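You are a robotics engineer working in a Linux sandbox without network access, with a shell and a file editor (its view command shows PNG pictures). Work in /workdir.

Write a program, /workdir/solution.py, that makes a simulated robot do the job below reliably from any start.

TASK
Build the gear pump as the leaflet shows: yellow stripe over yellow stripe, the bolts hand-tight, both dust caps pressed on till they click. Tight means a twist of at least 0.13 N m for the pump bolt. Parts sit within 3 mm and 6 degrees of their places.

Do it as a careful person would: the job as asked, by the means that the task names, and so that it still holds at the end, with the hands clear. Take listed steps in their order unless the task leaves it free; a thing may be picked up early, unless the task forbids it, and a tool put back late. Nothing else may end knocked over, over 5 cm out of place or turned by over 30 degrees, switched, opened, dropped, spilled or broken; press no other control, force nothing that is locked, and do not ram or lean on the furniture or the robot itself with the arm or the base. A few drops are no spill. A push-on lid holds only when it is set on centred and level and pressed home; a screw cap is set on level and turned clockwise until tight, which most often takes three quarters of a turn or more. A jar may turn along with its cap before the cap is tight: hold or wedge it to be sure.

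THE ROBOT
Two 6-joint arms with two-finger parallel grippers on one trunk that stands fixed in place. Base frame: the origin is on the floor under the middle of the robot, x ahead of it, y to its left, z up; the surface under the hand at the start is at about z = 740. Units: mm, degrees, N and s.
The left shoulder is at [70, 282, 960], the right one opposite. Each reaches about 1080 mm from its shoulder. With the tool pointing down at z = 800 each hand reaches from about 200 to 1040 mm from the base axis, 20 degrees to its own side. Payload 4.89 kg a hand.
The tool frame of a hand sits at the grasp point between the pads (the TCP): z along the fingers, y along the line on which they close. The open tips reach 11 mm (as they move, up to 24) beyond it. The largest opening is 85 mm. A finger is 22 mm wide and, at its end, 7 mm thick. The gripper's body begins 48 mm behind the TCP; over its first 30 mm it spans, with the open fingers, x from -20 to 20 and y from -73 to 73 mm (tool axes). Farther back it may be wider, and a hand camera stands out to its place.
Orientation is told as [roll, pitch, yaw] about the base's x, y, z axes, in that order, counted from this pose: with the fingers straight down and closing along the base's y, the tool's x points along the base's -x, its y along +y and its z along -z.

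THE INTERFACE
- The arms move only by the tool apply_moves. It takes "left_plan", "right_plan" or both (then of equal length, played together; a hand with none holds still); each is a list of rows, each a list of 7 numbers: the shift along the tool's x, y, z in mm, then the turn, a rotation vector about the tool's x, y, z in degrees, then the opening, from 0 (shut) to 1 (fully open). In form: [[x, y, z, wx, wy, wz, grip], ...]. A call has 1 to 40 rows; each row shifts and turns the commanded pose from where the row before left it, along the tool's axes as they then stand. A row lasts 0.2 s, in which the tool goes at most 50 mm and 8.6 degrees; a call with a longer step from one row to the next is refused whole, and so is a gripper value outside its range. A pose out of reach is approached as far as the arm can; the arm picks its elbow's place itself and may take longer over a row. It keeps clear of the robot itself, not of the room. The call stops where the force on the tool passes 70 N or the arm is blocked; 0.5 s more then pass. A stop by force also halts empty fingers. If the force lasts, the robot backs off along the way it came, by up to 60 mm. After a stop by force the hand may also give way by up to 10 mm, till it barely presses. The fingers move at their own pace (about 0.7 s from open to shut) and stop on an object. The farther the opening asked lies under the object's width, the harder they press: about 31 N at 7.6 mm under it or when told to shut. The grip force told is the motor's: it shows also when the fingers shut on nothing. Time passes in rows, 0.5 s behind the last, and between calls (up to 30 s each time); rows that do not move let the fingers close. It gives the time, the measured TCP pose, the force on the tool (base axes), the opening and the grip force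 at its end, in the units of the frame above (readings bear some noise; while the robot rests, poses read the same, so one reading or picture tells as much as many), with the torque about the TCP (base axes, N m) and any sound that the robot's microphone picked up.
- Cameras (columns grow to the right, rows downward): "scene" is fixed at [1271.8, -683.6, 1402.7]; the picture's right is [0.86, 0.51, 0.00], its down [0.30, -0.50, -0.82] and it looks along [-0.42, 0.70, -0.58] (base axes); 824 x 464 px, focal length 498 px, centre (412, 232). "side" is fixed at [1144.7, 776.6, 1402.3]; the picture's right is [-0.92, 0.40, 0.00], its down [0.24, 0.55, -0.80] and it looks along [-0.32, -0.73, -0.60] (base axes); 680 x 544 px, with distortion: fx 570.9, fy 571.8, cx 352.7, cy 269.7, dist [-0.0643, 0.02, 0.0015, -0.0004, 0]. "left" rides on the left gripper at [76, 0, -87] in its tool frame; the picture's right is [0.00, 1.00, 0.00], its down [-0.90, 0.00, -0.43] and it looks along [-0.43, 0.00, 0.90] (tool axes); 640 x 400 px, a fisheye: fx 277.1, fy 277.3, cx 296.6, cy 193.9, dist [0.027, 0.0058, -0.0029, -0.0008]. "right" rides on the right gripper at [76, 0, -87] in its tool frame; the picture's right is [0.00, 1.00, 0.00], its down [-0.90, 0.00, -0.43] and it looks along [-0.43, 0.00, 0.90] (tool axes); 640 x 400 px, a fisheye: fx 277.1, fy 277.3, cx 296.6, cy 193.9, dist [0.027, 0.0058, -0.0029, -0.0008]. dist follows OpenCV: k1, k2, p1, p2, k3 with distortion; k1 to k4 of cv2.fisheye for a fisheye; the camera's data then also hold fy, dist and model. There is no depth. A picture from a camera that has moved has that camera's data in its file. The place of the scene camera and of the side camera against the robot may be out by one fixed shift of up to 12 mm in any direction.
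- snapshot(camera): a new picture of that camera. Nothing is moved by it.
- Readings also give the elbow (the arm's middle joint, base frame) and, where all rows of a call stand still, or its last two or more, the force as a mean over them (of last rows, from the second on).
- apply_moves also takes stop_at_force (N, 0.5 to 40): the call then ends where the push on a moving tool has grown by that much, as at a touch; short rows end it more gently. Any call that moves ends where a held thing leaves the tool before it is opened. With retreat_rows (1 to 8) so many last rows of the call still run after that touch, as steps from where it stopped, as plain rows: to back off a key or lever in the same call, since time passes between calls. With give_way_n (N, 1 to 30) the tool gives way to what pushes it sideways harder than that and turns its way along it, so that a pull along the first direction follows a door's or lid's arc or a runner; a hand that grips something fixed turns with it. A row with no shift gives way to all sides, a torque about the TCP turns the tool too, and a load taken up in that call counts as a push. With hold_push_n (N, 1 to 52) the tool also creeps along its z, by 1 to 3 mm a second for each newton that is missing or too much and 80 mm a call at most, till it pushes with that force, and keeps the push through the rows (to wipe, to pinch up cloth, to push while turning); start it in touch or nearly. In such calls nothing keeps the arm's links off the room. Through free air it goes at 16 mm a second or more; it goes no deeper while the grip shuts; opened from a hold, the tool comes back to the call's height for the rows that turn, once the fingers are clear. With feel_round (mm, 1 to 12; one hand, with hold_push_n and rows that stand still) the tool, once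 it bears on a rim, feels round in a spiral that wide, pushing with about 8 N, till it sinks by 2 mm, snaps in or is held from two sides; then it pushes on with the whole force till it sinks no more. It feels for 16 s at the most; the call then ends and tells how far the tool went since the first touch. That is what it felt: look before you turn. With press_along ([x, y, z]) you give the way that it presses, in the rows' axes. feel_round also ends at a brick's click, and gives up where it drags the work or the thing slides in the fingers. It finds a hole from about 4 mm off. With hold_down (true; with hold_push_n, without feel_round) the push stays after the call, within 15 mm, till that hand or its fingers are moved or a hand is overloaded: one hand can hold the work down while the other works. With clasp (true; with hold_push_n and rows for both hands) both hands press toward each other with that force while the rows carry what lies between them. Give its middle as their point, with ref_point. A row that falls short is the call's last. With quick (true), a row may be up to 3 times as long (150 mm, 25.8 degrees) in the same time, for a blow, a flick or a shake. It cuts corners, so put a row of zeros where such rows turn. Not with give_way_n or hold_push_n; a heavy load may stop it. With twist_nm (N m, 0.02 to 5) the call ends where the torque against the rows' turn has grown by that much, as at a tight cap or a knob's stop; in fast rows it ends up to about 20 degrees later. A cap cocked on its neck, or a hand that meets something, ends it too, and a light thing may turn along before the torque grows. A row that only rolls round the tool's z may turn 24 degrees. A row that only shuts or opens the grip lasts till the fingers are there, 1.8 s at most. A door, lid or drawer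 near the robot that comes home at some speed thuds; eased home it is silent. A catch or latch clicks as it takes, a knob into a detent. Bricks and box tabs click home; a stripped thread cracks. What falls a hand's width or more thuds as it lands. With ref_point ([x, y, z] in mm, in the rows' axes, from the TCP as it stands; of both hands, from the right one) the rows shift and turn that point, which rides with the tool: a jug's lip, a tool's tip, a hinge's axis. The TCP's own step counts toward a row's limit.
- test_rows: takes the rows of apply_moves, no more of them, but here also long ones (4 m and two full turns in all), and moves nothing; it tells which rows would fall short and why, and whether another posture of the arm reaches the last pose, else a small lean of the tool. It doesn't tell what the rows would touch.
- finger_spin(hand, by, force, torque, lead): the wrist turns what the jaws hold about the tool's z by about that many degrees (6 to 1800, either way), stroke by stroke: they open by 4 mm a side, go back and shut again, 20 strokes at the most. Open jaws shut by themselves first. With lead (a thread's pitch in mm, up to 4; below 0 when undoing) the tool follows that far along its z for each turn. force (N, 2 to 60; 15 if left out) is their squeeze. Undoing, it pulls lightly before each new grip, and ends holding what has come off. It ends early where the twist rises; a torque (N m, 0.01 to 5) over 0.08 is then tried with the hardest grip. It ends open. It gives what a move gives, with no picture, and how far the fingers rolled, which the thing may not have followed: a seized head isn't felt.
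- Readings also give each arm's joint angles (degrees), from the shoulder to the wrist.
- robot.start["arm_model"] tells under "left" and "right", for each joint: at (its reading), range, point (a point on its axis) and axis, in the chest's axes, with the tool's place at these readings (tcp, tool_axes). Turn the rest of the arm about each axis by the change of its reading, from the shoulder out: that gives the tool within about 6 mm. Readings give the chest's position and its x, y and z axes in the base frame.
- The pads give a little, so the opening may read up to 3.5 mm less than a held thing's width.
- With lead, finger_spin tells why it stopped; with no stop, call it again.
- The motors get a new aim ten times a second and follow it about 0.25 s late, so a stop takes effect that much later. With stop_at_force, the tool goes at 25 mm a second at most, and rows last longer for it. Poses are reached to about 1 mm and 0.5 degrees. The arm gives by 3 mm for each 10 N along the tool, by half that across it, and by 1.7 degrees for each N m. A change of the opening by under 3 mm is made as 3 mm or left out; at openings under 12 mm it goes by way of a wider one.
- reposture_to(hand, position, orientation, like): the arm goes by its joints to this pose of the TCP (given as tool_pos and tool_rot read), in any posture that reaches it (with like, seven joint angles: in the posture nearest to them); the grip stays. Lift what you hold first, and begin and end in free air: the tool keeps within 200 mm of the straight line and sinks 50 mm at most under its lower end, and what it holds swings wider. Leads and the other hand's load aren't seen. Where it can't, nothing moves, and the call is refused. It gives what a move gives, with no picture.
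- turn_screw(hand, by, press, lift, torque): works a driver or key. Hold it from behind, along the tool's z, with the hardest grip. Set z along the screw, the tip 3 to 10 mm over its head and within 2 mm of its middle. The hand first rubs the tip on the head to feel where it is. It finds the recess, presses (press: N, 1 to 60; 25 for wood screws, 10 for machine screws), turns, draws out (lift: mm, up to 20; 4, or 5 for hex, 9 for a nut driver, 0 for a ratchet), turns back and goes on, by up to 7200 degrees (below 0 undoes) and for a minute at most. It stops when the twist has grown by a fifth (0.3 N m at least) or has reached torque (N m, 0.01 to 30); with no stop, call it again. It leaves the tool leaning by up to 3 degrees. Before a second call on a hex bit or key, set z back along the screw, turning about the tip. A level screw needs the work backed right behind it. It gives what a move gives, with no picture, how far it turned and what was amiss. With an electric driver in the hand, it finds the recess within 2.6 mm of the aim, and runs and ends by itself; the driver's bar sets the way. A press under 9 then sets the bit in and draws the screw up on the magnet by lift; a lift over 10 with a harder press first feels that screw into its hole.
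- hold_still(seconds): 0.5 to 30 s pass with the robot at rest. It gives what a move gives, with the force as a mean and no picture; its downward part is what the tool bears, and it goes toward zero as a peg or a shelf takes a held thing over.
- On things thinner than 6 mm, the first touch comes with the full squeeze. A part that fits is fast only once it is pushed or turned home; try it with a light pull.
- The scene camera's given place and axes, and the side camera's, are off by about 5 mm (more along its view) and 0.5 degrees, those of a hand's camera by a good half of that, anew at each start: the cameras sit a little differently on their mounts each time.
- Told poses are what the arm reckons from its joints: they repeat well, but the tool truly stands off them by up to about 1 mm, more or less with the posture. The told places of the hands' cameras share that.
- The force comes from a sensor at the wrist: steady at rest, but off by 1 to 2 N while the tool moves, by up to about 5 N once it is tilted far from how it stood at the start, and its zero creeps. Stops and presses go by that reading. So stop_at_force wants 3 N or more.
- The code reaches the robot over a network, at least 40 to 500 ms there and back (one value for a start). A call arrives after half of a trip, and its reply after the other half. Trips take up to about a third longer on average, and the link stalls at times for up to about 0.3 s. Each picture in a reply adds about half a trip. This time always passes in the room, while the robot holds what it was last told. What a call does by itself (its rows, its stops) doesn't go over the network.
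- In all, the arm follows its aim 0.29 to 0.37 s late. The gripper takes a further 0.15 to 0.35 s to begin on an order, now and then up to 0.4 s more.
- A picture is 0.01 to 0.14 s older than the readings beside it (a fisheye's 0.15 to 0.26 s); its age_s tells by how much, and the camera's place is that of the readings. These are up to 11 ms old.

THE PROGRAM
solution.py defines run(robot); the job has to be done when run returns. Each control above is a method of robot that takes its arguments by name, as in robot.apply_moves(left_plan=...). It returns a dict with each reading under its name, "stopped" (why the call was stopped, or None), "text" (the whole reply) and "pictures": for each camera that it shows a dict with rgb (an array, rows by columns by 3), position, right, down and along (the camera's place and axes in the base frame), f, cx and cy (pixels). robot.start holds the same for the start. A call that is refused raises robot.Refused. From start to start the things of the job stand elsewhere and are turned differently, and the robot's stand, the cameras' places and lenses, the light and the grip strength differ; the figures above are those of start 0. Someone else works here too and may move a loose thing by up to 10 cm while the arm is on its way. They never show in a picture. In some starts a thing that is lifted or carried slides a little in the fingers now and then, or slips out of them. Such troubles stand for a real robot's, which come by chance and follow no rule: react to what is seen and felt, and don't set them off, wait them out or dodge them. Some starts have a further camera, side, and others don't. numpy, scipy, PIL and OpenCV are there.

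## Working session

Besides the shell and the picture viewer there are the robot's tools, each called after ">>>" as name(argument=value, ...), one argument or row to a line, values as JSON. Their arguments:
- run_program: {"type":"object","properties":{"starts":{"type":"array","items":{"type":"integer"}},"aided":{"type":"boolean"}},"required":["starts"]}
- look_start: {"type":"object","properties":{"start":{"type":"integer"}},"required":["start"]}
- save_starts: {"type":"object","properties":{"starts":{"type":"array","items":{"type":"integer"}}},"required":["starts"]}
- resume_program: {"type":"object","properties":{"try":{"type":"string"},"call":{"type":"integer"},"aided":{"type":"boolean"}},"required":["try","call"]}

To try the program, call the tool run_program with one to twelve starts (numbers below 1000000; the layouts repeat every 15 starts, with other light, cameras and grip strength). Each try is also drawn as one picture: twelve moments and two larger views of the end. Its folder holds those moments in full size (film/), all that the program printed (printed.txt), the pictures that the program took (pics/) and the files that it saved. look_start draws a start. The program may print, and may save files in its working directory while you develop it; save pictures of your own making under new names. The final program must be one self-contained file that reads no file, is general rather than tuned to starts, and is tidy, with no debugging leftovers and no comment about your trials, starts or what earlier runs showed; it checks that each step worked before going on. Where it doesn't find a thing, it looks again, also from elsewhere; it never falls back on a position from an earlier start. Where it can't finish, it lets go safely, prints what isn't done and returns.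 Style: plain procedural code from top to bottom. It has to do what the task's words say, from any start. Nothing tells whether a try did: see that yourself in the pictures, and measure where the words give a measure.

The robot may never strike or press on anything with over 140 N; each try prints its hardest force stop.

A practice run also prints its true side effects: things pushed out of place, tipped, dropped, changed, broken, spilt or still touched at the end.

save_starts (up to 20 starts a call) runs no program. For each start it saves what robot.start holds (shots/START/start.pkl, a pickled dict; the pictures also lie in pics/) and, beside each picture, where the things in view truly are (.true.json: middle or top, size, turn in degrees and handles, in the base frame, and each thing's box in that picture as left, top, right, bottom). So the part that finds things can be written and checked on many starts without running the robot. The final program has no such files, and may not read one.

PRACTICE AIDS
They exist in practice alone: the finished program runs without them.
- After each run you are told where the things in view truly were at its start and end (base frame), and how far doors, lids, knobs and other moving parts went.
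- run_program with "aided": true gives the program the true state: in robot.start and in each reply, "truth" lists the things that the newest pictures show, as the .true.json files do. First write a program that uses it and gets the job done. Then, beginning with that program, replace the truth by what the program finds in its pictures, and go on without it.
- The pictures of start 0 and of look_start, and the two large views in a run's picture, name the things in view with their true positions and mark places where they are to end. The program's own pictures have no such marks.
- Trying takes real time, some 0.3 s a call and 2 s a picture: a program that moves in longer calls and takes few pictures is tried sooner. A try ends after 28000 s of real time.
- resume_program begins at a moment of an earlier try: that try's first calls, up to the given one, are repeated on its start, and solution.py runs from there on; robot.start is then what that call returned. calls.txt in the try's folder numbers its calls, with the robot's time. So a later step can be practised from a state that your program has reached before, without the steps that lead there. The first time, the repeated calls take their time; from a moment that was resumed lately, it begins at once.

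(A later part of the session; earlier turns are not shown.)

```bash
cd /workdir; cat src/70_run.py src/20_motion.py
```

```text
# ---------------------------------------------------------------- the job

PATIENCE = 6


def recover(on_the_spot):
    """Brings the working hand back to a known state, empty and in free air. A held part is put back, or set down on the spot."""
    hand, held = world["busy"], world["held"]
    if hand is None:
        return
    world["aim"][hand] = tool_pose(hand)
    if not held or not holds(hand, held["grip"]["width"]):
        world["held"] = None
        if held:
            held["thing"]["pose"] = shifted(held["from"], (tool_pose(hand) @ held["pose"] - held["from"])[:3, 3] * (1, 1, 0))
        draw_back(hand)
    elif on_the_spot:
        feel(hand, raised(world["aim"][hand], BENCH - world["aim"][hand][2, 3]), 5)
        let_go(hand, tool_pose(hand) @ held["pose"], held["grip"]["open"])
    else:
        draw_back(hand, max(held["mouth"] - (tool_pose(hand) @ held["pose"])[2, 3], 0))
        set_down(hand, held["from"], held["thing"]["sunk"])
    if held:
        search_near(held["thing"])


def attempt(action, *arguments):
    """Gives the action's result, or False after a trouble, from which it recovers."""
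    try:
        return action(*arguments)
    except Exception as trouble:
        world["troubles"].append(str(trouble))
        print("Trouble:", trouble)
        log_trouble()  # DEV
    for on_the_spot in (False, False, True, True):
        try:
            recover(on_the_spot)
            return False
        except Exception as trouble:
            print("Trouble:", trouble)
            log_trouble()  # DEV
    raise Trouble("the hand could not be freed")


def move_part(thing, step):
    """One move toward getting this part into the pump or, with no step, to a handier place."""
    moved, plan = plan_move(thing, step)
    if not plan:
        search_near(thing)
        raise Trouble("no grip on the " + thing["kind"])
    log("  plan", moved["kind"], middle_of(moved), moved["way"], plan["move"].__name__, plan["hand"], "tilt %.0f" % np.degrees(np.arccos(-plan["tool"][2, 2])), "cost %.1f" % plan["cost"], plan.get("way", ""), plan["shift"] if "shift" in plan else plan["to"][:3, 3])  # DEV
    try:
        plan["move"](moved, plan)
    except Trouble:
        world["failed"].append(plan["tool"])
        raise


def place_part(step):
    """Makes the next move for a step. What has fallen on the pump comes first, then what has strayed, then the handiest."""
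    fallen = [thing for thing in loose(*COUNTS) if distance_to([finished_pump()], carry(thing["pose"], skin_of(thing["kind"]))).min() < 1]
    parts = fallen or [thing for thing in loose(step[0]) if thing.get("confirmed")] or loose(step[0])
    if parts:
        thing = min(parts, key=lambda thing: least_cost(pick_options(thing)))
        move_part(thing, step if thing["kind"] == step[0] else None)
    elif not search_everywhere(step[0]):
        raise Trouble("no " + step[0] + " is to be seen")


def unseat(thing, step, over, yaw):
    """Takes a part that sits wrongly in the pump for a loose one, so that it is lifted out and put in anew."""
    pose = raised(thing["pose"], over) @ flat(0, 0, 0, yaw)
    thing.update(pose=pose, floor=pose[2, 3], on=named("base")[0], sunk=max(step[2] - step[1][2] - over, 1), fitted=False, confirmed=True)
    raise Trouble("the " + step[0] + " sits wrongly")


def finish_part(step):
    """Checks a placed part by touch, and tightens or presses it. One that is not there is searched for."""
    kind, thing = step[0], fitted_part(step)
    hand, tool, over = touch_top(step)
    sunk = BOLT_TRAVEL if kind == "bolt" else 0
    pressed = kind in CAPS and abs(over) < 4 and press_home(hand, tool)
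    draw_back(hand, 4)
    if over < -sunk - 3:
        world["ruled out"].append(dict(thing))
        search_near(thing)
        return False
    if over > (4 if kind in CAPS else 2.2):
        unseat(thing, step, over, 0)
    if kind == "cover" and not follow_cover(thing):
        unseat(thing, step, over, 180)
    if kind == "bolt":
        tight = tighten(step)
        hand, tool, over = touch_top(step)
        draw_back(hand, 4)
        thing["pose"] = raised(seat_pose(hand, step), over)
        follow_cover(named("cover")[0])
        if not tight or over > 1.5 - sunk:
            raise Trouble("the bolt is not tight on the cover")
    if kind in CAPS and not pressed:
        raise Trouble("the " + kind + " has not clicked")
    return True


def do_step(step):
    """Places and finishes a part, in as many moves as it takes, till one trouble keeps coming back."""
    world["sounds"], world["troubles"] = "", []
    for _ in range(28):
        if not fitted_part(step):
            attempt(place_part, step)
        if fitted_part(step) and attempt(finish_part, step):
            return
        if any(world["troubles"].count(trouble) >= PATIENCE for trouble in world["troubles"]):
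            break
    raise Trouble("too many attempts at the " + step[0])


def check_the_map():
    """Looks more closely at the parts that showed only faintly, and for those that did not show."""
    for thing in loose(*COUNTS):
        if thing["floor"] == BENCH and thing["score"] < 0.24:
            attempt(search_near, thing)
    for kind, count in COUNTS.items():
        for _ in range(count - len(named(kind))):
            attempt(search_everywhere, kind)


def fetch_early():
    """Moves to handier places the parts that the growing pump would put out of reach."""
    for turn in range(12):
        awkward = [thing for thing in loose(*COUNTS) if not thing["sunk"] and gets_out_of_reach(thing)]
        if not awkward or len(world["troubles"]) > PATIENCE:
            return
        attempt(move_part, awkward[turn % len(awkward)], None)


def put_leaflet_back():
    """Slides the leaflet home where it has been moved beyond its leeway. Gives whether it is within that."""
    for leaflet in named("leaflet"):
        if length(leaflet["pose"][:3, 3] - leaflet["home"]) > LEAFLET_LEEWAY + 8:
            plan = slide_plan(0)
            if np.isinf(plan["cost"]):
                raise Trouble("the leaflet is out of reach")
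            slide_leaflet(leaflet, plan)
            return False
    return True


def build():
    if not any(attempt(learn_the_bench) for _ in range(3)):
        raise Trouble("the bench could not be mapped")
    check_the_map()
    fetch_early()
    while world["steps"]:
        do_step(world["steps"][0])
        world["steps"].pop(0)
    if not any(attempt(put_leaflet_back) for _ in range(4)):
        raise Trouble("the leaflet is not back in its place")


def clear_the_hands():
    for _ in range(3):
        if world["busy"]:
            attempt(park, world["busy"])


def run(robot):
    robot = watch(robot)  # DEV
    world.update({"robot": robot, "reply": robot.start, "sounds": "", "busy": None, "held": None, "things": [], "pump": {},
                  "ruled out": [], "surveys": 0, "troubles": [], "failed": [], "cover shift": np.eye(4), "steps": list(STEPS)})
    world.update(aim={hand: tool_pose(hand) for hand in SIDE}, grip=dict.fromkeys(SIDE, 85.0), mount=dict.fromkeys(SIDE, np.eye(4)))
    for stage in (build, clear_the_hands):
        try:
            stage()
        except Exception as trouble:
            print("Stopped:", trouble)
            log_trouble()  # DEV
    print("Not done: " + ", ".join(step[0] for step in world["steps"]) if world["steps"] else "The pump is built.")
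    summary()  # DEV


# ---------------------------------------------------------------- talking to the robot

def note(reply):
    world["reply"] = reply
    world["sounds"] += str(reply.get("heard", ""))
    return reply


def tool_pose(hand):
    reply = world["reply"]
    pose = frame(reply[hand + "_tool_pos"])
    pose[:3, :3] = Rotation.from_euler("xyz", reply[hand + "_tool_rot"], degrees=True).as_matrix()
    return pose @ DOWN


def opening(hand):
    return world["reply"][hand + "_width"]


def play(hand, poses, **options):
    """Runs the commanded pose through these poses. Gives False where the robot stopped early."""
    for first in range(0, len(poses), 40):
        way = np.array([world["aim"][hand], *poses[first:first + 40]])
        steps = inverse(way[:-1]) @ way[1:]
        rows = np.c_[steps[:, :3, 3], turn_of(steps), np.full(len(steps), min(world["grip"][hand] / 85, 1))]
        reply = note(world["robot"].apply_moves(**{hand + "_plan": rows.tolist()}, **options))
        world["aim"][hand], reached = way[-1], tool_pose(hand)
        if reply["stopped"] or "hold_push_n" in options:
            line = unit(way[-1, :3, 3] - way[0, :3, 3])
            on_line = shifted(way[-1], line * ((reached - way[-1])[:3, 3] @ line))
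            distance, angle = gap(on_line, reached)
            world["aim"][hand] = on_line if "stop_at_force" in options and distance < 1.5 and angle < 2 else reached
        if "blocked" in str(reply["stopped"]):
            raise Trouble("the arm was blocked")
        if "left the tool" in str(reply["stopped"]) and world["held"]:
            raise Trouble("the " + world["held"]["thing"]["kind"] + " has left the fingers")
        if reply["stopped"]:
            return False
    return True


def take_up_drift(hand):
    """In free air: draws the reckoned commanded pose toward the measured one."""
    aim, reached = world["aim"][hand], tool_pose(hand)
    distance, angle = gap(aim, reached)
    share = 1.0 if distance > 1.5 or angle > 1.2 else 0.4
    world["aim"][hand] = shifted(aim @ frame(turn=share * turn_of(inverse(aim) @ reached)), share * (reached - aim)[:3, 3])


def glide(hand, pose, step=15.0):
    """A straight move through free air."""
    if not play(hand, between(world["aim"][hand], pose, step)):
        raise Trouble("the arm was stopped on its way")
    take_up_drift(hand)


def feel(hand, pose, push, step=3.0):
    """A straight move that ends at a touch. Gives the distance that is left."""
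    start = world["aim"][hand]
    play(hand, between(start, pose, step), stop_at_force=push)
    return (pose - tool_pose(hand))[:3, 3] @ unit((pose - start)[:3, 3])


def press(hand, poses, push, **options):
    """Runs through these poses while pushing straight down."""
    play(hand, poses, hold_push_n=push, press_along=(-world["aim"][hand][2, :3]).tolist(), **options)


def set_grip(hand, width):
    world["grip"][hand] = width
    play(hand, [world["aim"][hand]])


def as_reckoned(hand, thing):
    """The two hands reckon the pump's place a little differently. Gives a thing where this hand has to expect it."""
    if thing["fitted"]:
        tightened = thing["kind"] == "bolt" and thing["fitted"] not in world["steps"]
        return dict(thing, pose=raised(seat_pose(hand, thing["fitted"]), -BOLT_TRAVEL * tightened))
    if thing["kind"] == "base" and hand in world["pump"]:
        return dict(thing, pose=raised(world["pump"][hand], min(BENCH - world["pump"][hand][2, 3], 0)))
    return thing


def obstacles(hand, *spared):
    """What this hand has to keep clear of, the other arm's resting place included."""
    idle_arm = make_thing("arm", flat(400, -530 * SIDE[hand], 1060), [slab(None, 700, 300, 0, 450)])
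    return [as_reckoned(hand, thing) for thing in others(world["held"] and world["held"]["thing"], *spared)] + [idle_arm]


def carried_balls(hand):
    """Balls that enclose the hand and what it holds."""
    held = world["held"]
    if not held:
        return np.vstack([hand_balls(opening(hand)), hand_balls(world["grip"][hand])])
    skin = carry(held["pose"], skin_of(held["thing"]["kind"]))
    return np.vstack([hand_balls(opening(hand)), np.c_[skin, np.zeros(len(skin))]])


def parking_pose(hand):
    return flat(600, 520 * SIDE[hand], 1090) @ DOWN


def route_to(hand, goal):
    """A free way to a pose, if need be straight up at first or by way of the hand's parking place."""
    start, balls, things = world["aim"][hand], carried_balls(hand), obstacles(hand)
    choices = [[start, goal], [start, parking_pose(hand), goal]]
    if np.isfinite(strain(hand, raised(start, 25)[None], opening(hand), things)[0]):
        choices.insert(1, [raised(start, 25), goal])
    for stops in choices:
        legs = [find_route(hand, a, b, balls, things, bool(world["held"])) for a, b in zip(stops, stops[1:])]
        if all(leg is not None for leg in legs):
            return np.concatenate([[start, *between(start, stops[0], 3)], *legs])
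    world["failed"].append(goal)
    raise Trouble("no free way for the arm")


def travel(hand, goal):
    """Takes the hand to a pose round everything, slowly at both ends. The other arm makes room first."""
    if world["busy"] not in (None, hand):
        park(world["busy"])
    world["busy"] = hand
    route = route_to(hand, goal)
    distance, angle = gap(route[:-1], route[1:])
    gone = np.cumsum(distance)
    pace, turn_pace = (18, 6) if world["held"] else (36, 7.5)
    rows = np.cumsum(np.maximum(distance / np.minimum(pace, 8 + 0.35 * np.minimum(gone, gone[-1] - gone)), angle / turn_pace))
    chosen = [route[0]] + [route[1:][rows <= row][-1] for row in np.arange(1, rows[-1]) if rows[0] <= row] + [goal]
    if not play(hand, [pose for a, b in zip(chosen, chosen[1:]) for pose in between(a, b, 48, 8.4)]):
        raise Trouble("the arm was stopped on its way")
    take_up_drift(hand)
    distance, angle = gap(world["aim"][hand], goal)
    if distance > 15 or angle > 8:
        raise Trouble("the arm fell short")
    if distance > 1.5 or angle > 1.2:
        glide(hand, goal)


def park(hand):
    travel(hand, parking_pose(hand))
    world["busy"] = None


def failures_like(tools):
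    """A cost for each tool pose that is like one which has failed."""
    return sum(1.5 * (sum(gap(tools.reshape(-1, 4, 4), tool)) < 25).reshape(tools.shape[:-2]) for tool in world["failed"])


def easiest(hand, poses, width, extra=0.0):
    """The tool pose that is least awkward and near at hand, with its cost."""
    with np.errstate(invalid="ignore"):
        far = np.nan_to_num(abs(joints_for(hand, poses) - joints_for(hand, world["aim"][hand])).max(1))
    cost = strain(hand, poses, width, obstacles(hand)) + far / 400 + failures_like(poses) + extra
    return poses[np.argmin(cost)], cost.min()


def look(hand):
    note(world["robot"].hold_still(seconds=0.5))
    picture = world["robot"].snapshot(camera=hand)["pictures"][hand]
    return make_view(hand, picture, tool_pose(hand), opening(hand))


def slant_of(poses, point):
    """The tangent of the angle from the vertical under which the hand's camera sees a point given in the tool's frame."""
    ray = poses[..., :3, :3] @ (np.array(point) - CAMERA_PLACE)
    return length(ray[..., :2]) / np.maximum(-ray[..., 2], 1)


def viewpoint(hand, point, distance, views):
    """A tool pose for a steep look at a point, from farther off if need be and unlike these views, with its cost."""
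    settings = np.array(list(itertools.product(range(0, 360, 15), (-55, -45, -35, -25, -12, 0, 15, 30), (0, 50, 110))))
    poses = np.array([shifted(pointing(yaw, tilt), point) @ frame((0, 0, -distance - more)) for yaw, tilt, more in settings])
    rays = unit(poses[:, :3, :3] @ CAMERA_PLACE + poses[:, :3, 3] - point)
    alike = sum(3 * np.maximum(1 - length(rays - unit(eye_of(view) - point)) / 0.7, 0) for view in views)
    return easiest(hand, poses, 85, slant_of(poses, (0, 0, distance)) ** 2 + alike + settings[:, 2] / 20)


def looks_at(point, distance, count, hands=SIDE):
    """Views of a point from unlike sides, each by whichever of these hands has the better one."""
    views = []
    for _ in range(count):
        pose, cost, hand = min(((*viewpoint(hand, point, distance, views), hand) for hand in hands),
                               key=lambda choice: choice[1] + 1.5 * (choice[2] != world["busy"]))
        if not np.isfinite(cost):
            raise Trouble("no place to look from")
        travel(hand, pose)
        if world["grip"][hand] < 85:
            set_grip(hand, 85)
        views.append(look(hand))
    return views
```

```bash
cd /workdir; cat src/50_grips.py
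```

```text
# ---------------------------------------------------------------- grips

STAND_OFF = 55.0
LEAFLET_LEEWAY = 32.0
# How a plate is turned upright, a quarter at a time.
NEXT_WAY = {"upside down": "on end", "on edge": "on end", "on end": "upright", "upright": "upright"}


def tips_at(place, tilt, low, width, lead=None):
    """The tool pose whose tilted fingertips reach down to low over a place, their middle lead ahead of it."""
    lead = np.clip(tilt / 5, -11, 11) if lead is None else lead
    middle = (lead * np.cos(np.radians(tilt)), 0, low + 11 * abs(np.sin(np.radians(tilt))))
    return place @ shifted(pointing(0, tilt), middle) @ frame((0, 0, -tip_reach(width)))


def make_grip(place, tilt, low, width, spare, cost=0.0, final=True, lead=None):
    """A grip in the part's frame; final says that it is fit for putting the part into the pump."""
    return {"tool": tips_at(place, tilt, low, width, lead), "width": width, "open": width + spare, "release": width + spare,
            "final": final, "cost": cost + 0.5 * (tilt / 45) ** 2 + 1.5 * (spare < 8)}


def both_ways(*tilts):
    return sorted({sign * tilt for tilt in tilts for sign in (1, -1)})


def clear_of(kind, grips):
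    """The grips whose open fingers keep clear of the part itself."""
    part = [make_thing(kind, np.eye(4))]
    return [grip for grip in grips if distance_to(part, carry(grip["tool"], hand_balls(grip["open"])[:, :3])).min() > 1.2]


def plate_grips(kind):
    """Across the plate; and, only to fetch it from afar, by the housing's end wall or by a port of the cover."""
    width, low = HOLDS[kind]
    grips = [make_grip(flat(x, 0, 0, yaw), tilt, low + higher, width, spare, (x / 20) ** 2 + higher, abs(x) < 20 and not higher)
             for spare, higher in ((9, 0), (5, 0), (8, 2.5)) for yaw in (0, 180) for x in (0, -13, 13, -30, 30)
             for tilt in both_ways(0, 10, 20, 28, 36, 45, 55)]
    if kind == "housing":
        grips += [make_grip(flat(x, 0, 0, yaw), tilt, 13, 22.3, 9, 3.0, False)
                  for x in (-42.8, 42.8) for yaw in (90, 270) for tilt in both_ways(30, 36, 42, 47, 52)]
    return grips + clear_of(kind, [make_grip(flat(*port["middle"][:2], 0, yaw), tilt, 29.5, 2 * port["corner"], 9, 2.0, False)
                                   for port in PIECES[kind][2:] for yaw in range(0, 360, 15) for tilt in both_ways(20, 33, 44, 54)])


def turning_grips(kind, way):
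    """Across a plate that is not right side up. Those that lean far serve for a quarter turn: on to its end, and from there upright."""
    rest, body = resting(kind, way), PIECES[kind][0]
    size = 2 * abs(rest[:3, :3]) @ body["half"]
    top, grips = carry(rest, body["middle"])[2] + size[2] / 2, []
    stations = {"on end": [0], "on edge": (-30, 30), "upside down": (-25, 0, 25)}[way]
    for x, yaw, tilt, spare in itertools.product(stations, (0, 180), both_ways(0, 18, 36, 41, 46, 51, 56), (9, 6)):
        place, low = inverse(rest) @ flat(x, 0, 0, yaw), top - min(size[2] - 4, 30)
        grips.append(make_grip(place, tilt, low, size[1], spare, (x / 30) ** 2 + 2 * (abs(tilt) < 30), False, np.sign(tilt) * min(size[0] / 12, 6)))
    return clear_of(kind, grips)


@functools.cache
def skew_grips(kind):
    """Askew on a long lying part, which the shutting fingers swing round."""
    bench, grips = inverse(resting(kind, "lying")), []
    for station, skew, yaw, tilt in itertools.product((8, -12), both_ways(20, 38, 56), (0, 180), both_ways(20, 33, 43, 52)):
        grip = make_grip(bench @ flat(station, 0, 0, yaw + skew), tilt, 1.5, PIECES[kind][0]["corner"] * 2, 6 + 0.6 * abs(skew), 4.0, False)
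        grips.append(dict(grip, swing=bench @ turned(resting(kind, "lying"), skew * UP, (station, 0, 0))))
    return clear_of(kind, grips)


def fetching_grips(kind):
    """Only to fetch a stout lying part from an awkward place: by its two ends or, high or low and rolled round it, by its thickest piece."""
    bench, height = inverse(resting(kind, "lying")), height_of(kind)
    thick = max(PIECES[kind], key=lambda piece: piece["half"][0])
    radius, tilts, grips = thick["half"][0], both_ways(0, 12, 22, 30, 38, 46, 55), []
    place, lows = bench @ flat(thick["middle"][2] - height / 2, 0, 0), sorted({max(radius - 7, 1.5), min(radius - 2, 7.5)})
    for tilt, low, spare, turn in itertools.product(tilts, lows, (9, 6), (flat(0, 0, 0), flat(0, 0, 0, 180))):
        grips += [make_grip(bench @ turn @ flat(0, 0, 0, 90), tilt, low, height, spare, 3.0, False)] if height < 78 else []
        grips += [make_grip(frame(turn=(0, 0, roll)) @ place @ turn, tilt, low, 2 * radius, spare, 2.0 + abs(roll) / 10, False) for roll in (0, -15, 15)]
    return grips


def lying_grips(kind):
    """Leaning along a lying part, near its top. A bolt may also be taken lower on its shank, or rolled round it."""
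    bench, height, grips = inverse(resting(kind, "lying")), height_of(kind), []
    radius = max(piece["half"][0] for piece in PIECES[kind])
    for lean, (yaw, sign) in itertools.product((-55, -45, -30, -15, 0, 15, 30, 38, 45, 52, 60), ((0, -1), (180, 1))):
        cost = ((lean - 50) / 40) ** 2 if lean > 0 else 1.0
        if kind != "bolt":
            station = height / 2 - {"dowel": 13, "idler gear": 7, "drive gear": 7}.get(kind, 4)
            if lean >= 0 or "gear" not in kind:
                grips.append(make_grip(bench @ flat(station, 0, 0, yaw), sign * lean, max(radius - 7, 1.5), HOLDS[kind][0], 14, cost))
            continue
        station = np.interp(lean, (30, 45, 60), (10, 5.5, -5.5))
        for back, roll, spare in itertools.product((0, 10, 22), (0, -13, 13), (12, 7)):
            low = 1.5 + (12 + spare / 2) * abs(np.sin(np.radians(roll)))
            if back < 15 or not roll:
                place = frame(turn=(0, 0, roll)) @ bench @ flat(station - back, 0, 0, yaw)
                grip = make_grip(place, sign * lean, low, 10, spare, cost + back / 10 + abs(roll) / 10, lean >= 0 and not roll and back < 15)
                grips.append(dict(grip, release=28))
    return grips if kind in ("bolt", "dowel") else grips + fetching_grips(kind)


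@functools.cache
def grips_for(kind, way):
    if kind in PLATES:
        return plate_grips(kind) if way == "upright" else turning_grips(kind, way)
    if way == "lying":
        return lying_grips(kind)
    width, low = HOLDS[kind]
    bench = inverse(resting(kind, way))
    if way == "upside down":
        leads = {tilt: np.sign(tilt) * min((width / 2 - 1.5) / np.cos(np.radians(tilt)) - 11, abs(tilt) / 5) for tilt in both_ways(0, 20, 35, 40, 45, 50, 55)}
        return [make_grip(bench, tilt, 1.5, width, spare, 0.0, False, lead) for tilt, lead in leads.items() for spare in (12, 7)]
    return ([make_grip(bench, tilt, low, width, spare) for spare in (12, 7) for tilt in both_ways(0, 10, 20, 28, 36, 44, 52, 60)]
            + [make_grip(bench, tilt, low + 1, width, 12, 3.0, False, 3) for tilt in (38, 43, 47, 51, 55)])


def same_poses(kind, way, pose):
    """All poses that put the part in the same place. The cover's stripe is told only when it is upright."""
    if kind in PLATES:
        return pose[None] if (kind, way) == ("cover", "upright") else np.array([pose, pose @ flat(0, 0, 0, 180)])
    if way != "lying":
        return np.array([pose @ flat(0, 0, 0, yaw) for yaw in np.arange(0, 360, 7.5)])
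    return np.array([pose, pose @ frame(height_of(kind) * UP, (180, 0, 0))]) if kind in ("bushing", "dowel") else pose[None]


def tool_costs(hand, tools, widths, things, clearings):
    """The strain of an array of tool poses, with one width for each column, and of the poses by which they are left."""
    costs = np.full(tools.shape[:2], np.inf)
    for width in set(widths):
        which = np.equal(widths, width)
        poses = tools[:, which].reshape(-1, 4, 4)
        cost = strain(hand, poses, width, things)
        for clearing in clearings:
            able = np.isfinite(cost)
            cost[able] += 0.3 * strain(hand, clearing(poses[able]), width, things)
        costs[:, which] = cost.reshape(len(tools), -1)
    return costs


def bench_costs(hand, poses, grips, things):
    """For each pose of a loose part and each grip, the cost of picking it up or setting it down so."""
    tools = poses[:, None] @ np.array([grip["tool"] for grip in grips])
    clearings = [lambda tool: tool @ frame((0, 0, -STAND_OFF)), lambda tool: tool @ frame((0, 0, -20)), lambda tool: raised(tool, 8)]
    return (tool_costs(hand, tools, [grip["open"] for grip in grips], things, clearings)
            + np.minimum(0.2 * slant_of(tools, (0, 0, 20)) ** 2, 2) + [grip["cost"] for grip in grips])


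def release_lift(step, grip):
    """How far over its seat a part is let go, so that the fingertips stay clear of what is built."""
    deck = max([height_of("base")] + [plate["fitted"][1][2] + thickness_of(plate["kind"]) for plate in named(*PLATES) if plate["fitted"]])
    lift = deck + 2 - carry(grip["tool"], finger_balls(grip["width"])[0][:, :3])[:, 2].min() - step[1][2]
    return lift if lift > 3 else 0.0


def seat_pose(hand, step):
    """Where a part belongs, as this hand reckons. What goes on the cover follows the cover's play."""
    return world["pump"][hand] @ (world["cover shift"] if step[2] > 120 else np.eye(4)) @ frame(step[1])


def pump_costs(hand, step, grips, things):
    """For each grip the best pose of the part in the pump, and the cost of putting it there."""
    seats, rise = same_poses(step[0], "upright", seat_pose(hand, step)), step[2] - step[1][2]
    lifts = np.array([release_lift(step, grip) for grip in grips])
    apt = (lifts < rise - 5) & [grip["final"] for grip in grips]
    costs = np.full((len(seats), len(grips)), np.inf)
    if apt.any():
        tools = seats[:, None] @ np.array([grip["tool"] for grip in grips])[apt]
        widths = np.array([grip["release"] for grip in grips])[apt]
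        costs[:, apt] = tool_costs(hand, shifted(tools, lifts[apt, None] * UP), widths, things, [lambda tool: raised(tool, 15)])
        costs[:, apt] += 0.3 * tool_costs(hand, raised(tools, rise + 12), widths, things, [])
    return seats[costs.argmin(0)], costs.min(0)


# ---------------------------------------------------------------- planning a move

def pick_options(thing, spared=(), added=(), grips=None):
    """The ways to pick a part up, the best first."""
    grips = grips or grips_for(thing["kind"], thing["way"])
    poses, options = same_poses(thing["kind"], thing["way"], thing["pose"]), []
    tools = poses[:, None] @ np.array([grip["tool"] for grip in grips])
    for hand in SIDE:
        costs = bench_costs(hand, poses, grips, obstacles(hand, thing, *spared) + list(added))
        costs += failures_like(tools) + 0.2 * (hand != world["busy"])
        options += [{"hand": hand, "grip": grip, "from": poses[best], "tool": poses[best] @ grip["tool"], "cost": cost}
                    for grip, best, cost in zip(grips, costs.argmin(0), costs.min(0)) if np.isfinite(cost)]
    return sorted(options, key=lambda option: option["cost"])


def least_cost(options):
    return min([np.inf] + [option["cost"] for option in options])


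def finished_pump():
    return make_thing("pump", world["pump"]["left"], [slab(None, 108, 58, 42, 139)])


def free_spots(thing, count):
    """Places on the mat with room for this part, spread over the reach of both hands."""
    places = np.array([(x, y, BENCH + 8) for x in range(620, 921, 25) for y in range(-450, 451, 25)], float)
    room = distance_to(others(thing), places, 150.0) - length(thing["corners"] - thing["middle"]).max()
    places, room = places[room > min(15, room.max() - 10)], room[room > min(15, room.max() - 10)]
    chosen = [np.argmax(room)]
    while len(chosen) < min(count, len(places)):
        chosen.append(np.argmax(length(places[:, None] - places[chosen]).min(1) + 1.5 * np.minimum(room, 50)))
    return places[chosen, :2]


def direct_plans(thing, step, options):
    """The options that lead straight into the pump."""
    plans = []
    for hand in SIDE:
        own = [option for option in options if option["hand"] == hand]
        if own:
            seats, costs = pump_costs(hand, step, [option["grip"] for option in own], obstacles(hand, thing))
            plans += [dict(option, move=fit, step=step, to=seat, cost=option["cost"] + cost) for option, seat, cost in zip(own, seats, costs)]
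    return [plan for plan in plans if np.isfinite(plan["cost"])]


def sets_down(grip, poses):
    """Whether a part so held can rest in one of these poses, with the tool from above and the fingers clear of the bench."""
    tools = poses @ grip["tool"]
    heights = tools[:, 2, :3] @ finger_balls(grip["open"])[0][:, :3].T + tools[:, 2, 3:]
    return ((tools[:, 2, 2] < -0.5) & (heights.min(1) > BENCH + 0.4)).any()


def resting_plans(thing, options, way):
    """The options that lead to a rest of this way on the bench, from which a good grip leads on into the pump."""
    kind, step = thing["kind"], next(step for step in world["steps"] if step[0] == thing["kind"])
    yaws = range(0, 360, 30) if kind in PLATES or way == "lying" else [0]
    rests = [flat(x, y, BENCH, yaw) @ resting(kind, way) for x, y in free_spots(thing, 12) for yaw in yaws]
    poses = np.concatenate([same_poses(kind, way, rest)[::2 if len(yaws) == 1 else 1] for rest in rests])
    if way == "lying" != thing["way"]:
        poses = np.array([pose @ flat(0, 0, 0, roll) for pose in poses for roll in (0, 180)])
    grips, onward, plans = grips_for(kind, way), np.full(len(rests), 30.0), []
    for hand in SIDE:
        lasts = pump_costs(hand, step, grips, obstacles(hand, thing))[1]
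        if kind in PLATES and way != "upright":
            further = same_poses(kind, "on end", raised(resting(kind, NEXT_WAY[way]), BENCH))
            lasts = np.array([(7 if way == "on end" else 14) + 6 * (not sets_down(grip, further)) for grip in grips])
        best = np.argsort(lasts + [grip["cost"] for grip in grips])[:8]
        costs = bench_costs(hand, poses, [grips[index] for index in best], obstacles(hand, thing) + [finished_pump()])
        onward = np.minimum(onward, (costs + lasts[best]).reshape(len(rests), -1).min(1))
    for hand in SIDE:
        own = [option for option in options if option["hand"] == hand and sets_down(option["grip"], poses[:2])][:8]
        if own:
            costs = bench_costs(hand, poses, [dict(option["grip"], cost=0) for option in own], obstacles(hand, thing))
            costs += np.repeat(onward, len(poses) // len(rests))[:, None] + 5 * (kind in CAPS and way == "lying")
            plans += [dict(option, move=fetch, to=poses[best], rest=rests[best * len(rests) // len(poses)], way=way, cost=option["cost"] + cost + 1.5)
                      for option, best, cost in zip(own, costs.argmin(0), costs.min(0))]
    return [plan for plan in plans if np.isfinite(plan["cost"])]


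def bench_plans(thing, options):
    """Ways to set a part down in a handier place, resting as it does or turned a quarter toward upright."""
    kind, way = thing["kind"], thing["way"]
    if kind in PLATES:
        ways = {way, NEXT_WAY[way]}
    elif kind in ("bolt", "dowel"):
        ways = {"lying"}
    else:
        ways = {way} if "gear" in kind else {way, "lying" if way == "upside down" else "upright"}
    return [plan for way in sorted(ways) for plan in resting_plans(thing, options, way)]


def swing_plans(thing):
    """Ways to swing a long lying part round by a pinch askew."""
    if thing["way"] != "lying" or thing["kind"] not in ("bolt", "dowel"):
        return []
    plans = {}
    for option in pick_options(thing, grips=skew_grips(thing["kind"])):
        pose = option["from"] @ option["grip"]["swing"]
        if pose.round().tobytes() not in plans:
            onward = least_cost(pick_options(dict(thing, pose=pose), [thing]))
            plans[pose.round().tobytes()] = dict(option, move=swing, to=pose, cost=option["cost"] + onward)
    return list(plans.values())


def handy_starts(tools, spared):
    """For each hand the handiest of these poses of its shut fingers, with their costs."""
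    starts = []
    for hand in SIDE if len(tools) else []:
        costs = bench_costs(hand, tools, [{"tool": np.eye(4), "open": 0, "cost": 0}], obstacles(hand, *spared))[:, 0] + 3 * failures_like(tools)
        best = np.argsort(costs)[:min(60, np.isfinite(costs).sum())]
        starts += [(hand, tools[best], costs[best])] if len(best) else []
    return starts


def shove_plans(thing, move, starts, way, run_up, extra):
    """Ways to shove a part over the bench in one direction, from these starts, to where a grip comes easier."""
    skin, shares, plans = carry(thing["pose"], skin_of(thing["kind"])) + 3 * UP, np.linspace(0.1, 1, 8)[:, None], []
    for reach in (30, 60, 110) if starts else []:
        room = distance_to(others(thing), skin + shares[:, None] * reach * way).min(1)
        choices = []
        for hand, tools, costs in starts:
            along = [strain(hand, shifted(tools, shift), 0, obstacles(hand, thing)) for shift in shares * (run_up + reach) * way]
            costs = costs + np.max(along, 0)
            choices.append({"move": move, "hand": hand, "tool": tools[costs.argmin()], "shift": (run_up + reach) * way,
                            "to": shifted(thing["pose"], reach * way), "cost": extra + 0.3 * costs.min()})
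        plan = min(choices, key=lambda choice: choice["cost"])
        if np.isinf(plan["cost"]) or room.min() < min(8, distance_to(others(thing), skin).min() - 1):
            break
        moved = dict(thing, pose=plan["to"])
        onward = min(least_cost(pick_options(moved, [thing])), length(middle_of(moved) - shoulder_of(plan["hand"])) / 20 + 200 / (room[-1] + 10))
        plans.append(dict(plan, cost=plan["cost"] + onward))
    return plans


def drag_plans(thing):
    """Ways to draw a plate by its rim, or a lying part lengthwise, under the shut fingertips."""
    if thing["kind"] in PLATES and thing["way"] == "upright":
        rim, outward = rim_of(thing["pieces"][0], 20)
        points, ways, extra = carry(thing["pose"], rim - 10 * outward + thing["pieces"][0]["half"][2] * UP), ring(1, 12), 3
    elif thing["way"] == "lying":
        axis = carry(thing["pose"], np.linspace(6, height_of(thing["kind"]) - 5, 6)[:, None] * UP)
        points, ways, extra = axis - distance_to([thing], axis)[:, None] * UP, unit(thing["pose"][:3, 2] * [[1, 1, 0], [-1, -1, 0]]), 10
    else:
        return []
    tools = np.array([tips_at(flat(x, y, 0, yaw), tilt, z, 0, 11) for x, y, z in points
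                      for yaw in range(-180, 180, 10) for tilt in (15, 25, 33, 39, 44, 49, 54)])
    balls = hand_balls(0)[:, :3] @ tools[:, :3, :3].swapaxes(1, 2) + tools[:, None, :3, 3]
    starts = handy_starts(tools[distance_to([thing], balls).min(1) > -1.5], [thing])
    return [plan for way in ways for plan in shove_plans(thing, drag, starts, way, 0, extra)]


def sweep_plans(thing):
    """Ways to push a part ahead of the shut fingertips, which start behind it and keep low."""
    skin, tips, plans = carry(thing["pose"], skin_of(thing["kind"])), [], []
    for yaw, tilt, spin in itertools.product(range(0, 360, 15), (8, 25, 40, 52), range(0, 360, 90)):
        tool = pointing(yaw, tilt) @ flat(0, 0, 0, spin)
        points = carry(tool, hand_balls(0)[:, :3])
        lowest = np.r_[points[points[:, 2] < points[:, 2].min() + 3, :2].mean(0), points[:, 2].min()]
        tips += [shifted(tool, low * UP - lowest) for low in thing["floor"] + np.array([2, FOOT_PLATE + 1.5]) if low < skin[:, 2].max() - 4]
    for way in carry(world["pump"]["left"], ring(1, 12)) - world["pump"]["left"][:3, 3]:
        across, middle = np.cross(UP, way), skin.mean(0) * (1, 1, 0)
        run_up = 17 - ((skin - middle) @ way).min()
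        tools = np.concatenate([shifted(np.array(tips), middle - run_up * way + share * np.ptp(skin @ across) * across) for share in (-0.25, 0, 0.25)])
        onward = [strain(hand, shifted(tools, 40 * way), 0, obstacles(hand, thing)) for hand in SIDE]
        plans += shove_plans(thing, sweep, handy_starts(tools[np.isfinite(onward).any(0)], []), way, 10, 8)
    return plans


def slide_plan(offset):
    """How to slide the leaflet and its foot along their length, to this offset from their own place."""
    stand, plans = named("leaflet foot", "leaflet"), []
    pose = stand[1]["pose"]
    reach = offset - (pose[:3, 3] - stand[1]["home"]) @ pose[:3, 0]
    side, shift = np.sign(reach), reach * pose[:3, 0]
    stages = {share: [dict(part, pose=shifted(part["pose"], share * shift)) for part in stand] for share in (0, 0.5, 1)}
    swept = np.vstack([carry(stages[share][0]["pose"], skin_of("leaflet foot")) for share in (0.5, 1)])
    blocked = abs(reach) < 10 or distance_to(named("clutter", "base", "low rack", "tall rack", "plate stand"), swept).min() < 0
    extra = np.inf if blocked else 4 + 6 * (distance_to(loose(*COUNTS), swept).min() < 3)
    tools = np.array([shifted(pointing(yaw_of(pose) + yaw, side * sign * tilt), carry(pose, (-side * 210, 0, 0)))
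                      @ frame((11 * side * sign, 0, -tip_reach(0))) for yaw, sign in ((0, 1), (180, -1)) for tilt in (15, 25, 35, 45, 55)])
    for hand in SIDE:
        costs = sum(strain(hand, shifted(tools, share * shift - 15 * unit(shift)), 0, obstacles(hand, *stand) + stage)
                    for share, stage in stages.items())
        plans.append({"move": slide_leaflet, "hand": hand, "tool": tools[costs.argmin()], "shift": shift, "stand": stages[1],
                      "cost": extra + 0.2 * costs.min()})
    return min(plans, key=lambda plan: plan["cost"])


def slide_plans(thing):
    """Ways to slide the leaflet aside so that an elbow gets past it; beyond its leeway only where it can be slid back."""
    stand, things = named("leaflet foot", "leaflet"), world["things"]
    plans = {offset: slide_plan(offset) for offset in both_ways(LEAFLET_LEEWAY, 70, 110, 150) if stand}
    for offset, plan in plans.items():
        world["things"] = others(*named("leaflet foot", "leaflet")) + plan["stand"]
        if abs(offset) > LEAFLET_LEEWAY:
            plan["cost"] += slide_plan(0)["cost"] + abs(offset) / 50
        if np.isfinite(plan["cost"]):
            onward = least_cost(pick_options(thing))
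            plan["cost"] += min(onward, least_cost(drag_plans(thing)) + 4) if onward > 12 else onward
    world["things"] = things
    return list(plans.values())


def loose(*kinds):
    return [thing for thing in named(*kinds) if not thing["fitted"]]


def plan_move(thing, step):
    """The part to move next and how, so that this one gets into the pump or, with no step, to a handier place."""
    options = pick_options(thing)
    if least_cost(options) > 9:
        for other in sorted(loose(*COUNTS), key=lambda other: length(middle_of(other) - middle_of(thing)))[1:5]:
            if least_cost(pick_options(thing, [other])) < min(least_cost(options) - 3, 20):
                plans = bench_plans(other, pick_options(other))
                if plans:
                    return other, min(plans, key=lambda plan: plan["cost"])
        plans = []
        for more_plans in (swing_plans, drag_plans, slide_plans, sweep_plans) if not thing["sunk"] else []:
            plans += more_plans(thing) if least_cost(plans + options) > 11 or more_plans != sweep_plans else []
        if least_cost(plans) < least_cost(options):
            return thing, min(plans, key=lambda plan: plan["cost"])
    plans = direct_plans(thing, step, options) if step and (thing["kind"] not in CAPS or thing["way"] == "upright") else []
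    if least_cost(plans) > least_cost(options) + 4:
        plans += bench_plans(thing, options)
    return thing, min(plans, key=lambda plan: plan["cost"], default=None)


def gets_out_of_reach(thing):
    """Whether a part will be hard to get at once the pump stands, and had better be fetched now."""
    spared = loose(*COUNTS)
    later = least_cost(pick_options(thing, spared, [finished_pump()]))
    return later > 9 or later > max(5, least_cost(pick_options(thing, spared)) + 2)
```

View /tmp/a.png

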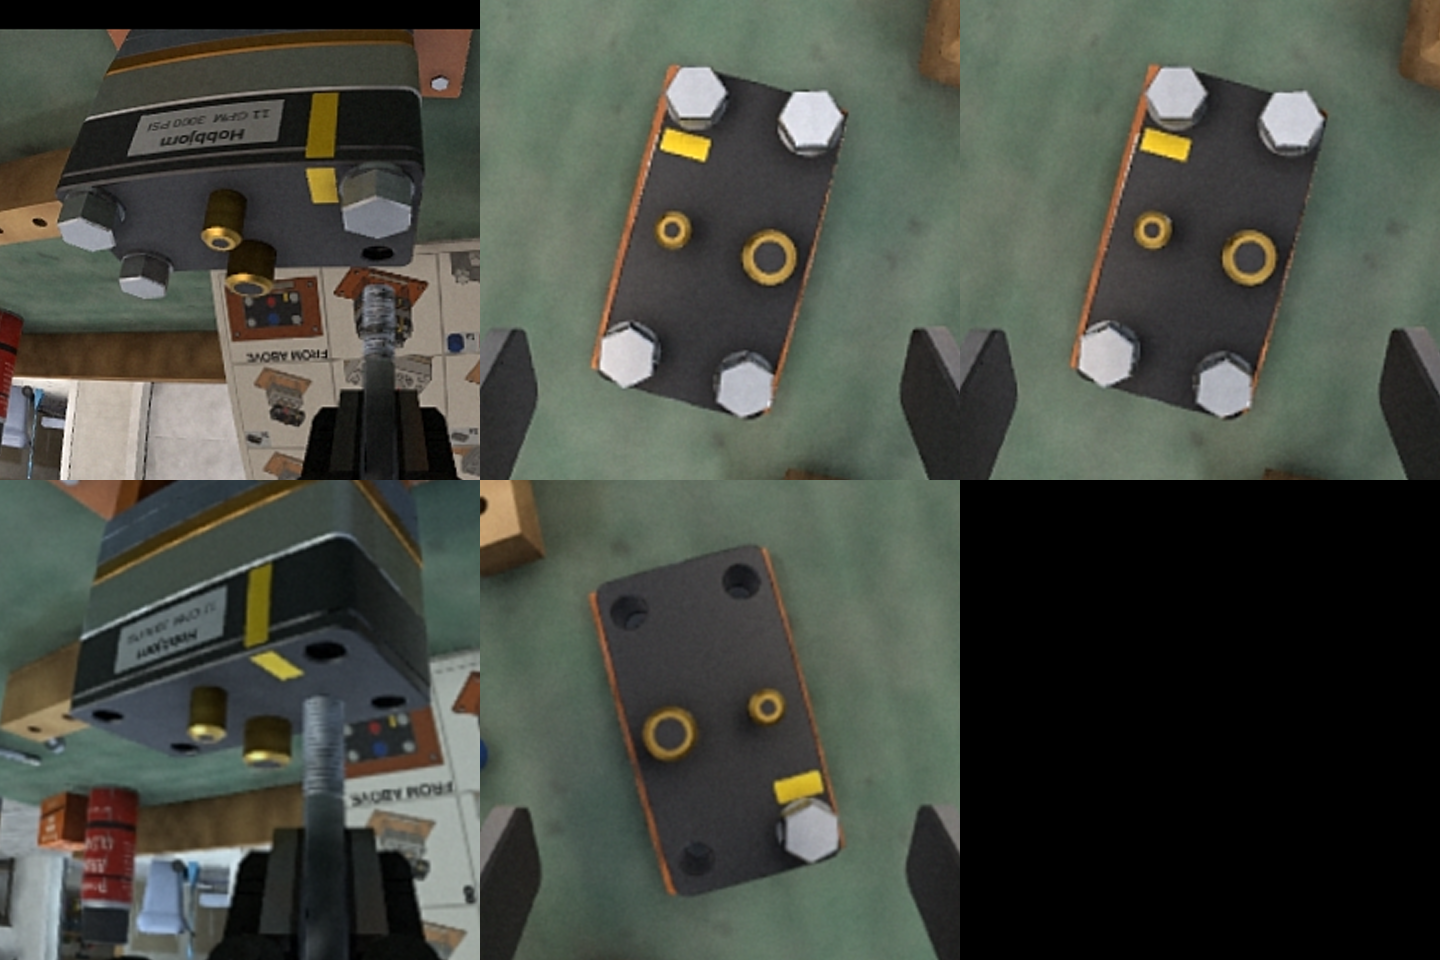

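```bash
cd /workdir; cat tools/lg.sh; grep -n "bolt" runs/047_start152/log.txt | tail -30 | cut -c1-220; echo; awk '/step 14/,0' runs/047_start152/log.txt | head -60 | cut -c1-260
```

```text
#!/bin/bash
# lg.sh RUNDIR [grep -v pattern]: compact log
grep -v -E "guess|  map |slip |fit gripped|joint 6 at its end${2:+|$2}" runs/$1/log.txt | sed -E 's/stopped in row [0-9]+ \((left|right) hand\): //; s/the force on the tool changed by as much.*/STOP/; s/; the commanded pose.{0,40}//; s/ +/ /g; s/\[ /[/g; s/ \]/]/g' | cut -c1-${W:-170}
264: 482   1256       guess bolt lying 740.0 [ 820.1 -259.4  747.8] 18 ev 0.54 share 0.88
265: 482   1256       guess bolt lying 740.0 [ 820.1 -259.4  747.8] 18 ev 0.54 share 0.89
266: 482   1256       guess bolt lying 740.0 [ 834.1 -254.8  747.8] 18 ev 0.45 share 0.42
267: 482   1256       guess bolt lying 740.0 [ 822.4 -258.4  747.8] -162 ev 0.48 share 0.53
268: 482   1256       guess bolt lying 740.0 [ 832.9 -255.3  747.8] -162 ev 0.33 share 0.43
270: 485   1261       guess bolt lying 740.0 [ 820.4 -259.4  747.8] 18 ev 0.60 share 0.78
271: 485   1261       guess bolt lying 740.0 [ 822.6 -258.8  747.8] 18 ev 0.60 share 0.71
272: 485   1261       guess bolt lying 740.0 [ 822.5 -258.8  747.8] -162 ev 0.50 share 0.44
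289: 524   1441 STEP 14 bolt cpu 104
290: 524   1441   plan bolt [ 941.73 -156.52  747.78] lying fetch right tilt 33 cost 8.0 lying [ 695.  -363.   744.6]
291: 527   1448       guess bolt lying 740.0 [ 942.8 -157.1  747.8] 119 ev 0.60 share 0.81
292: 527   1448       guess bolt lying 740.0 [ 942.8 -157.1  747.8] 118 ev 0.60 share 0.82
293: 527   1448       guess bolt lying 740.0 [ 942.  -155.8  747.8] -64 ev 0.42 share 0.56
295: 530   1452       guess bolt lying 740.0 [ 942.7 -156.8  747.8] 119 ev 0.67 share 0.86
296: 530   1452       guess bolt lying 740.0 [ 942.7 -156.8  747.8] 119 ev 0.67 share 0.84
297: 530   1452       guess bolt lying 740.0 [ 942.4 -156.2  747.8] -64 ev 0.44 share 0.56
303: 540   1474   plan bolt [ 695.   -325.13  747.78] lying fit right tilt 38 cost 2.5  [858.33 -57.53 802.79]
304: 543   1485       guess bolt lying 740.0 [ 694.5 -324.7  747.8] 90 ev 0.66 share 0.80
305: 543   1485       guess bolt lying 740.0 [ 694.5 -324.6  747.8] 90 ev 0.66 share 0.76
306: 543   1485       guess bolt lying 740.0 [ 694.4 -326.4  747.8] -91 ev 0.46 share 0.40
308: 546   1490       guess bolt lying 740.0 [ 694.4 -324.2  747.8] 90 ev 0.58 share 0.82
309: 546   1490       guess bolt lying 740.0 [ 694.4 -324.2  747.8] 90 ev 0.58 share 0.83
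310: 546   1490       guess bolt lying 740.0 [ 694.3 -324.4  747.8] -91 ev 0.52 share 0.39
325: 576   1581   TROUBLE the bolt is not tight on the cover @ finish_part>finish_part
333: 594   1645   TROUBLE the bolt is not tight on the cover @ finish_part>finish_part
341: 612   1709   TROUBLE the bolt is not tight on the cover @ finish_part>finish_part
349: 630   1774   TROUBLE the bolt is not tight on the cover @ finish_part>finish_part
357: 648   1839   TROUBLE the bolt is not tight on the cover @ finish_part>finish_part
365: 666   1902   TROUBLE the bolt is not tight on the cover @ finish_part>finish_part
366: 667   1904   TROUBLE too many attempts at the bolt @ build>do_step>do_step
```

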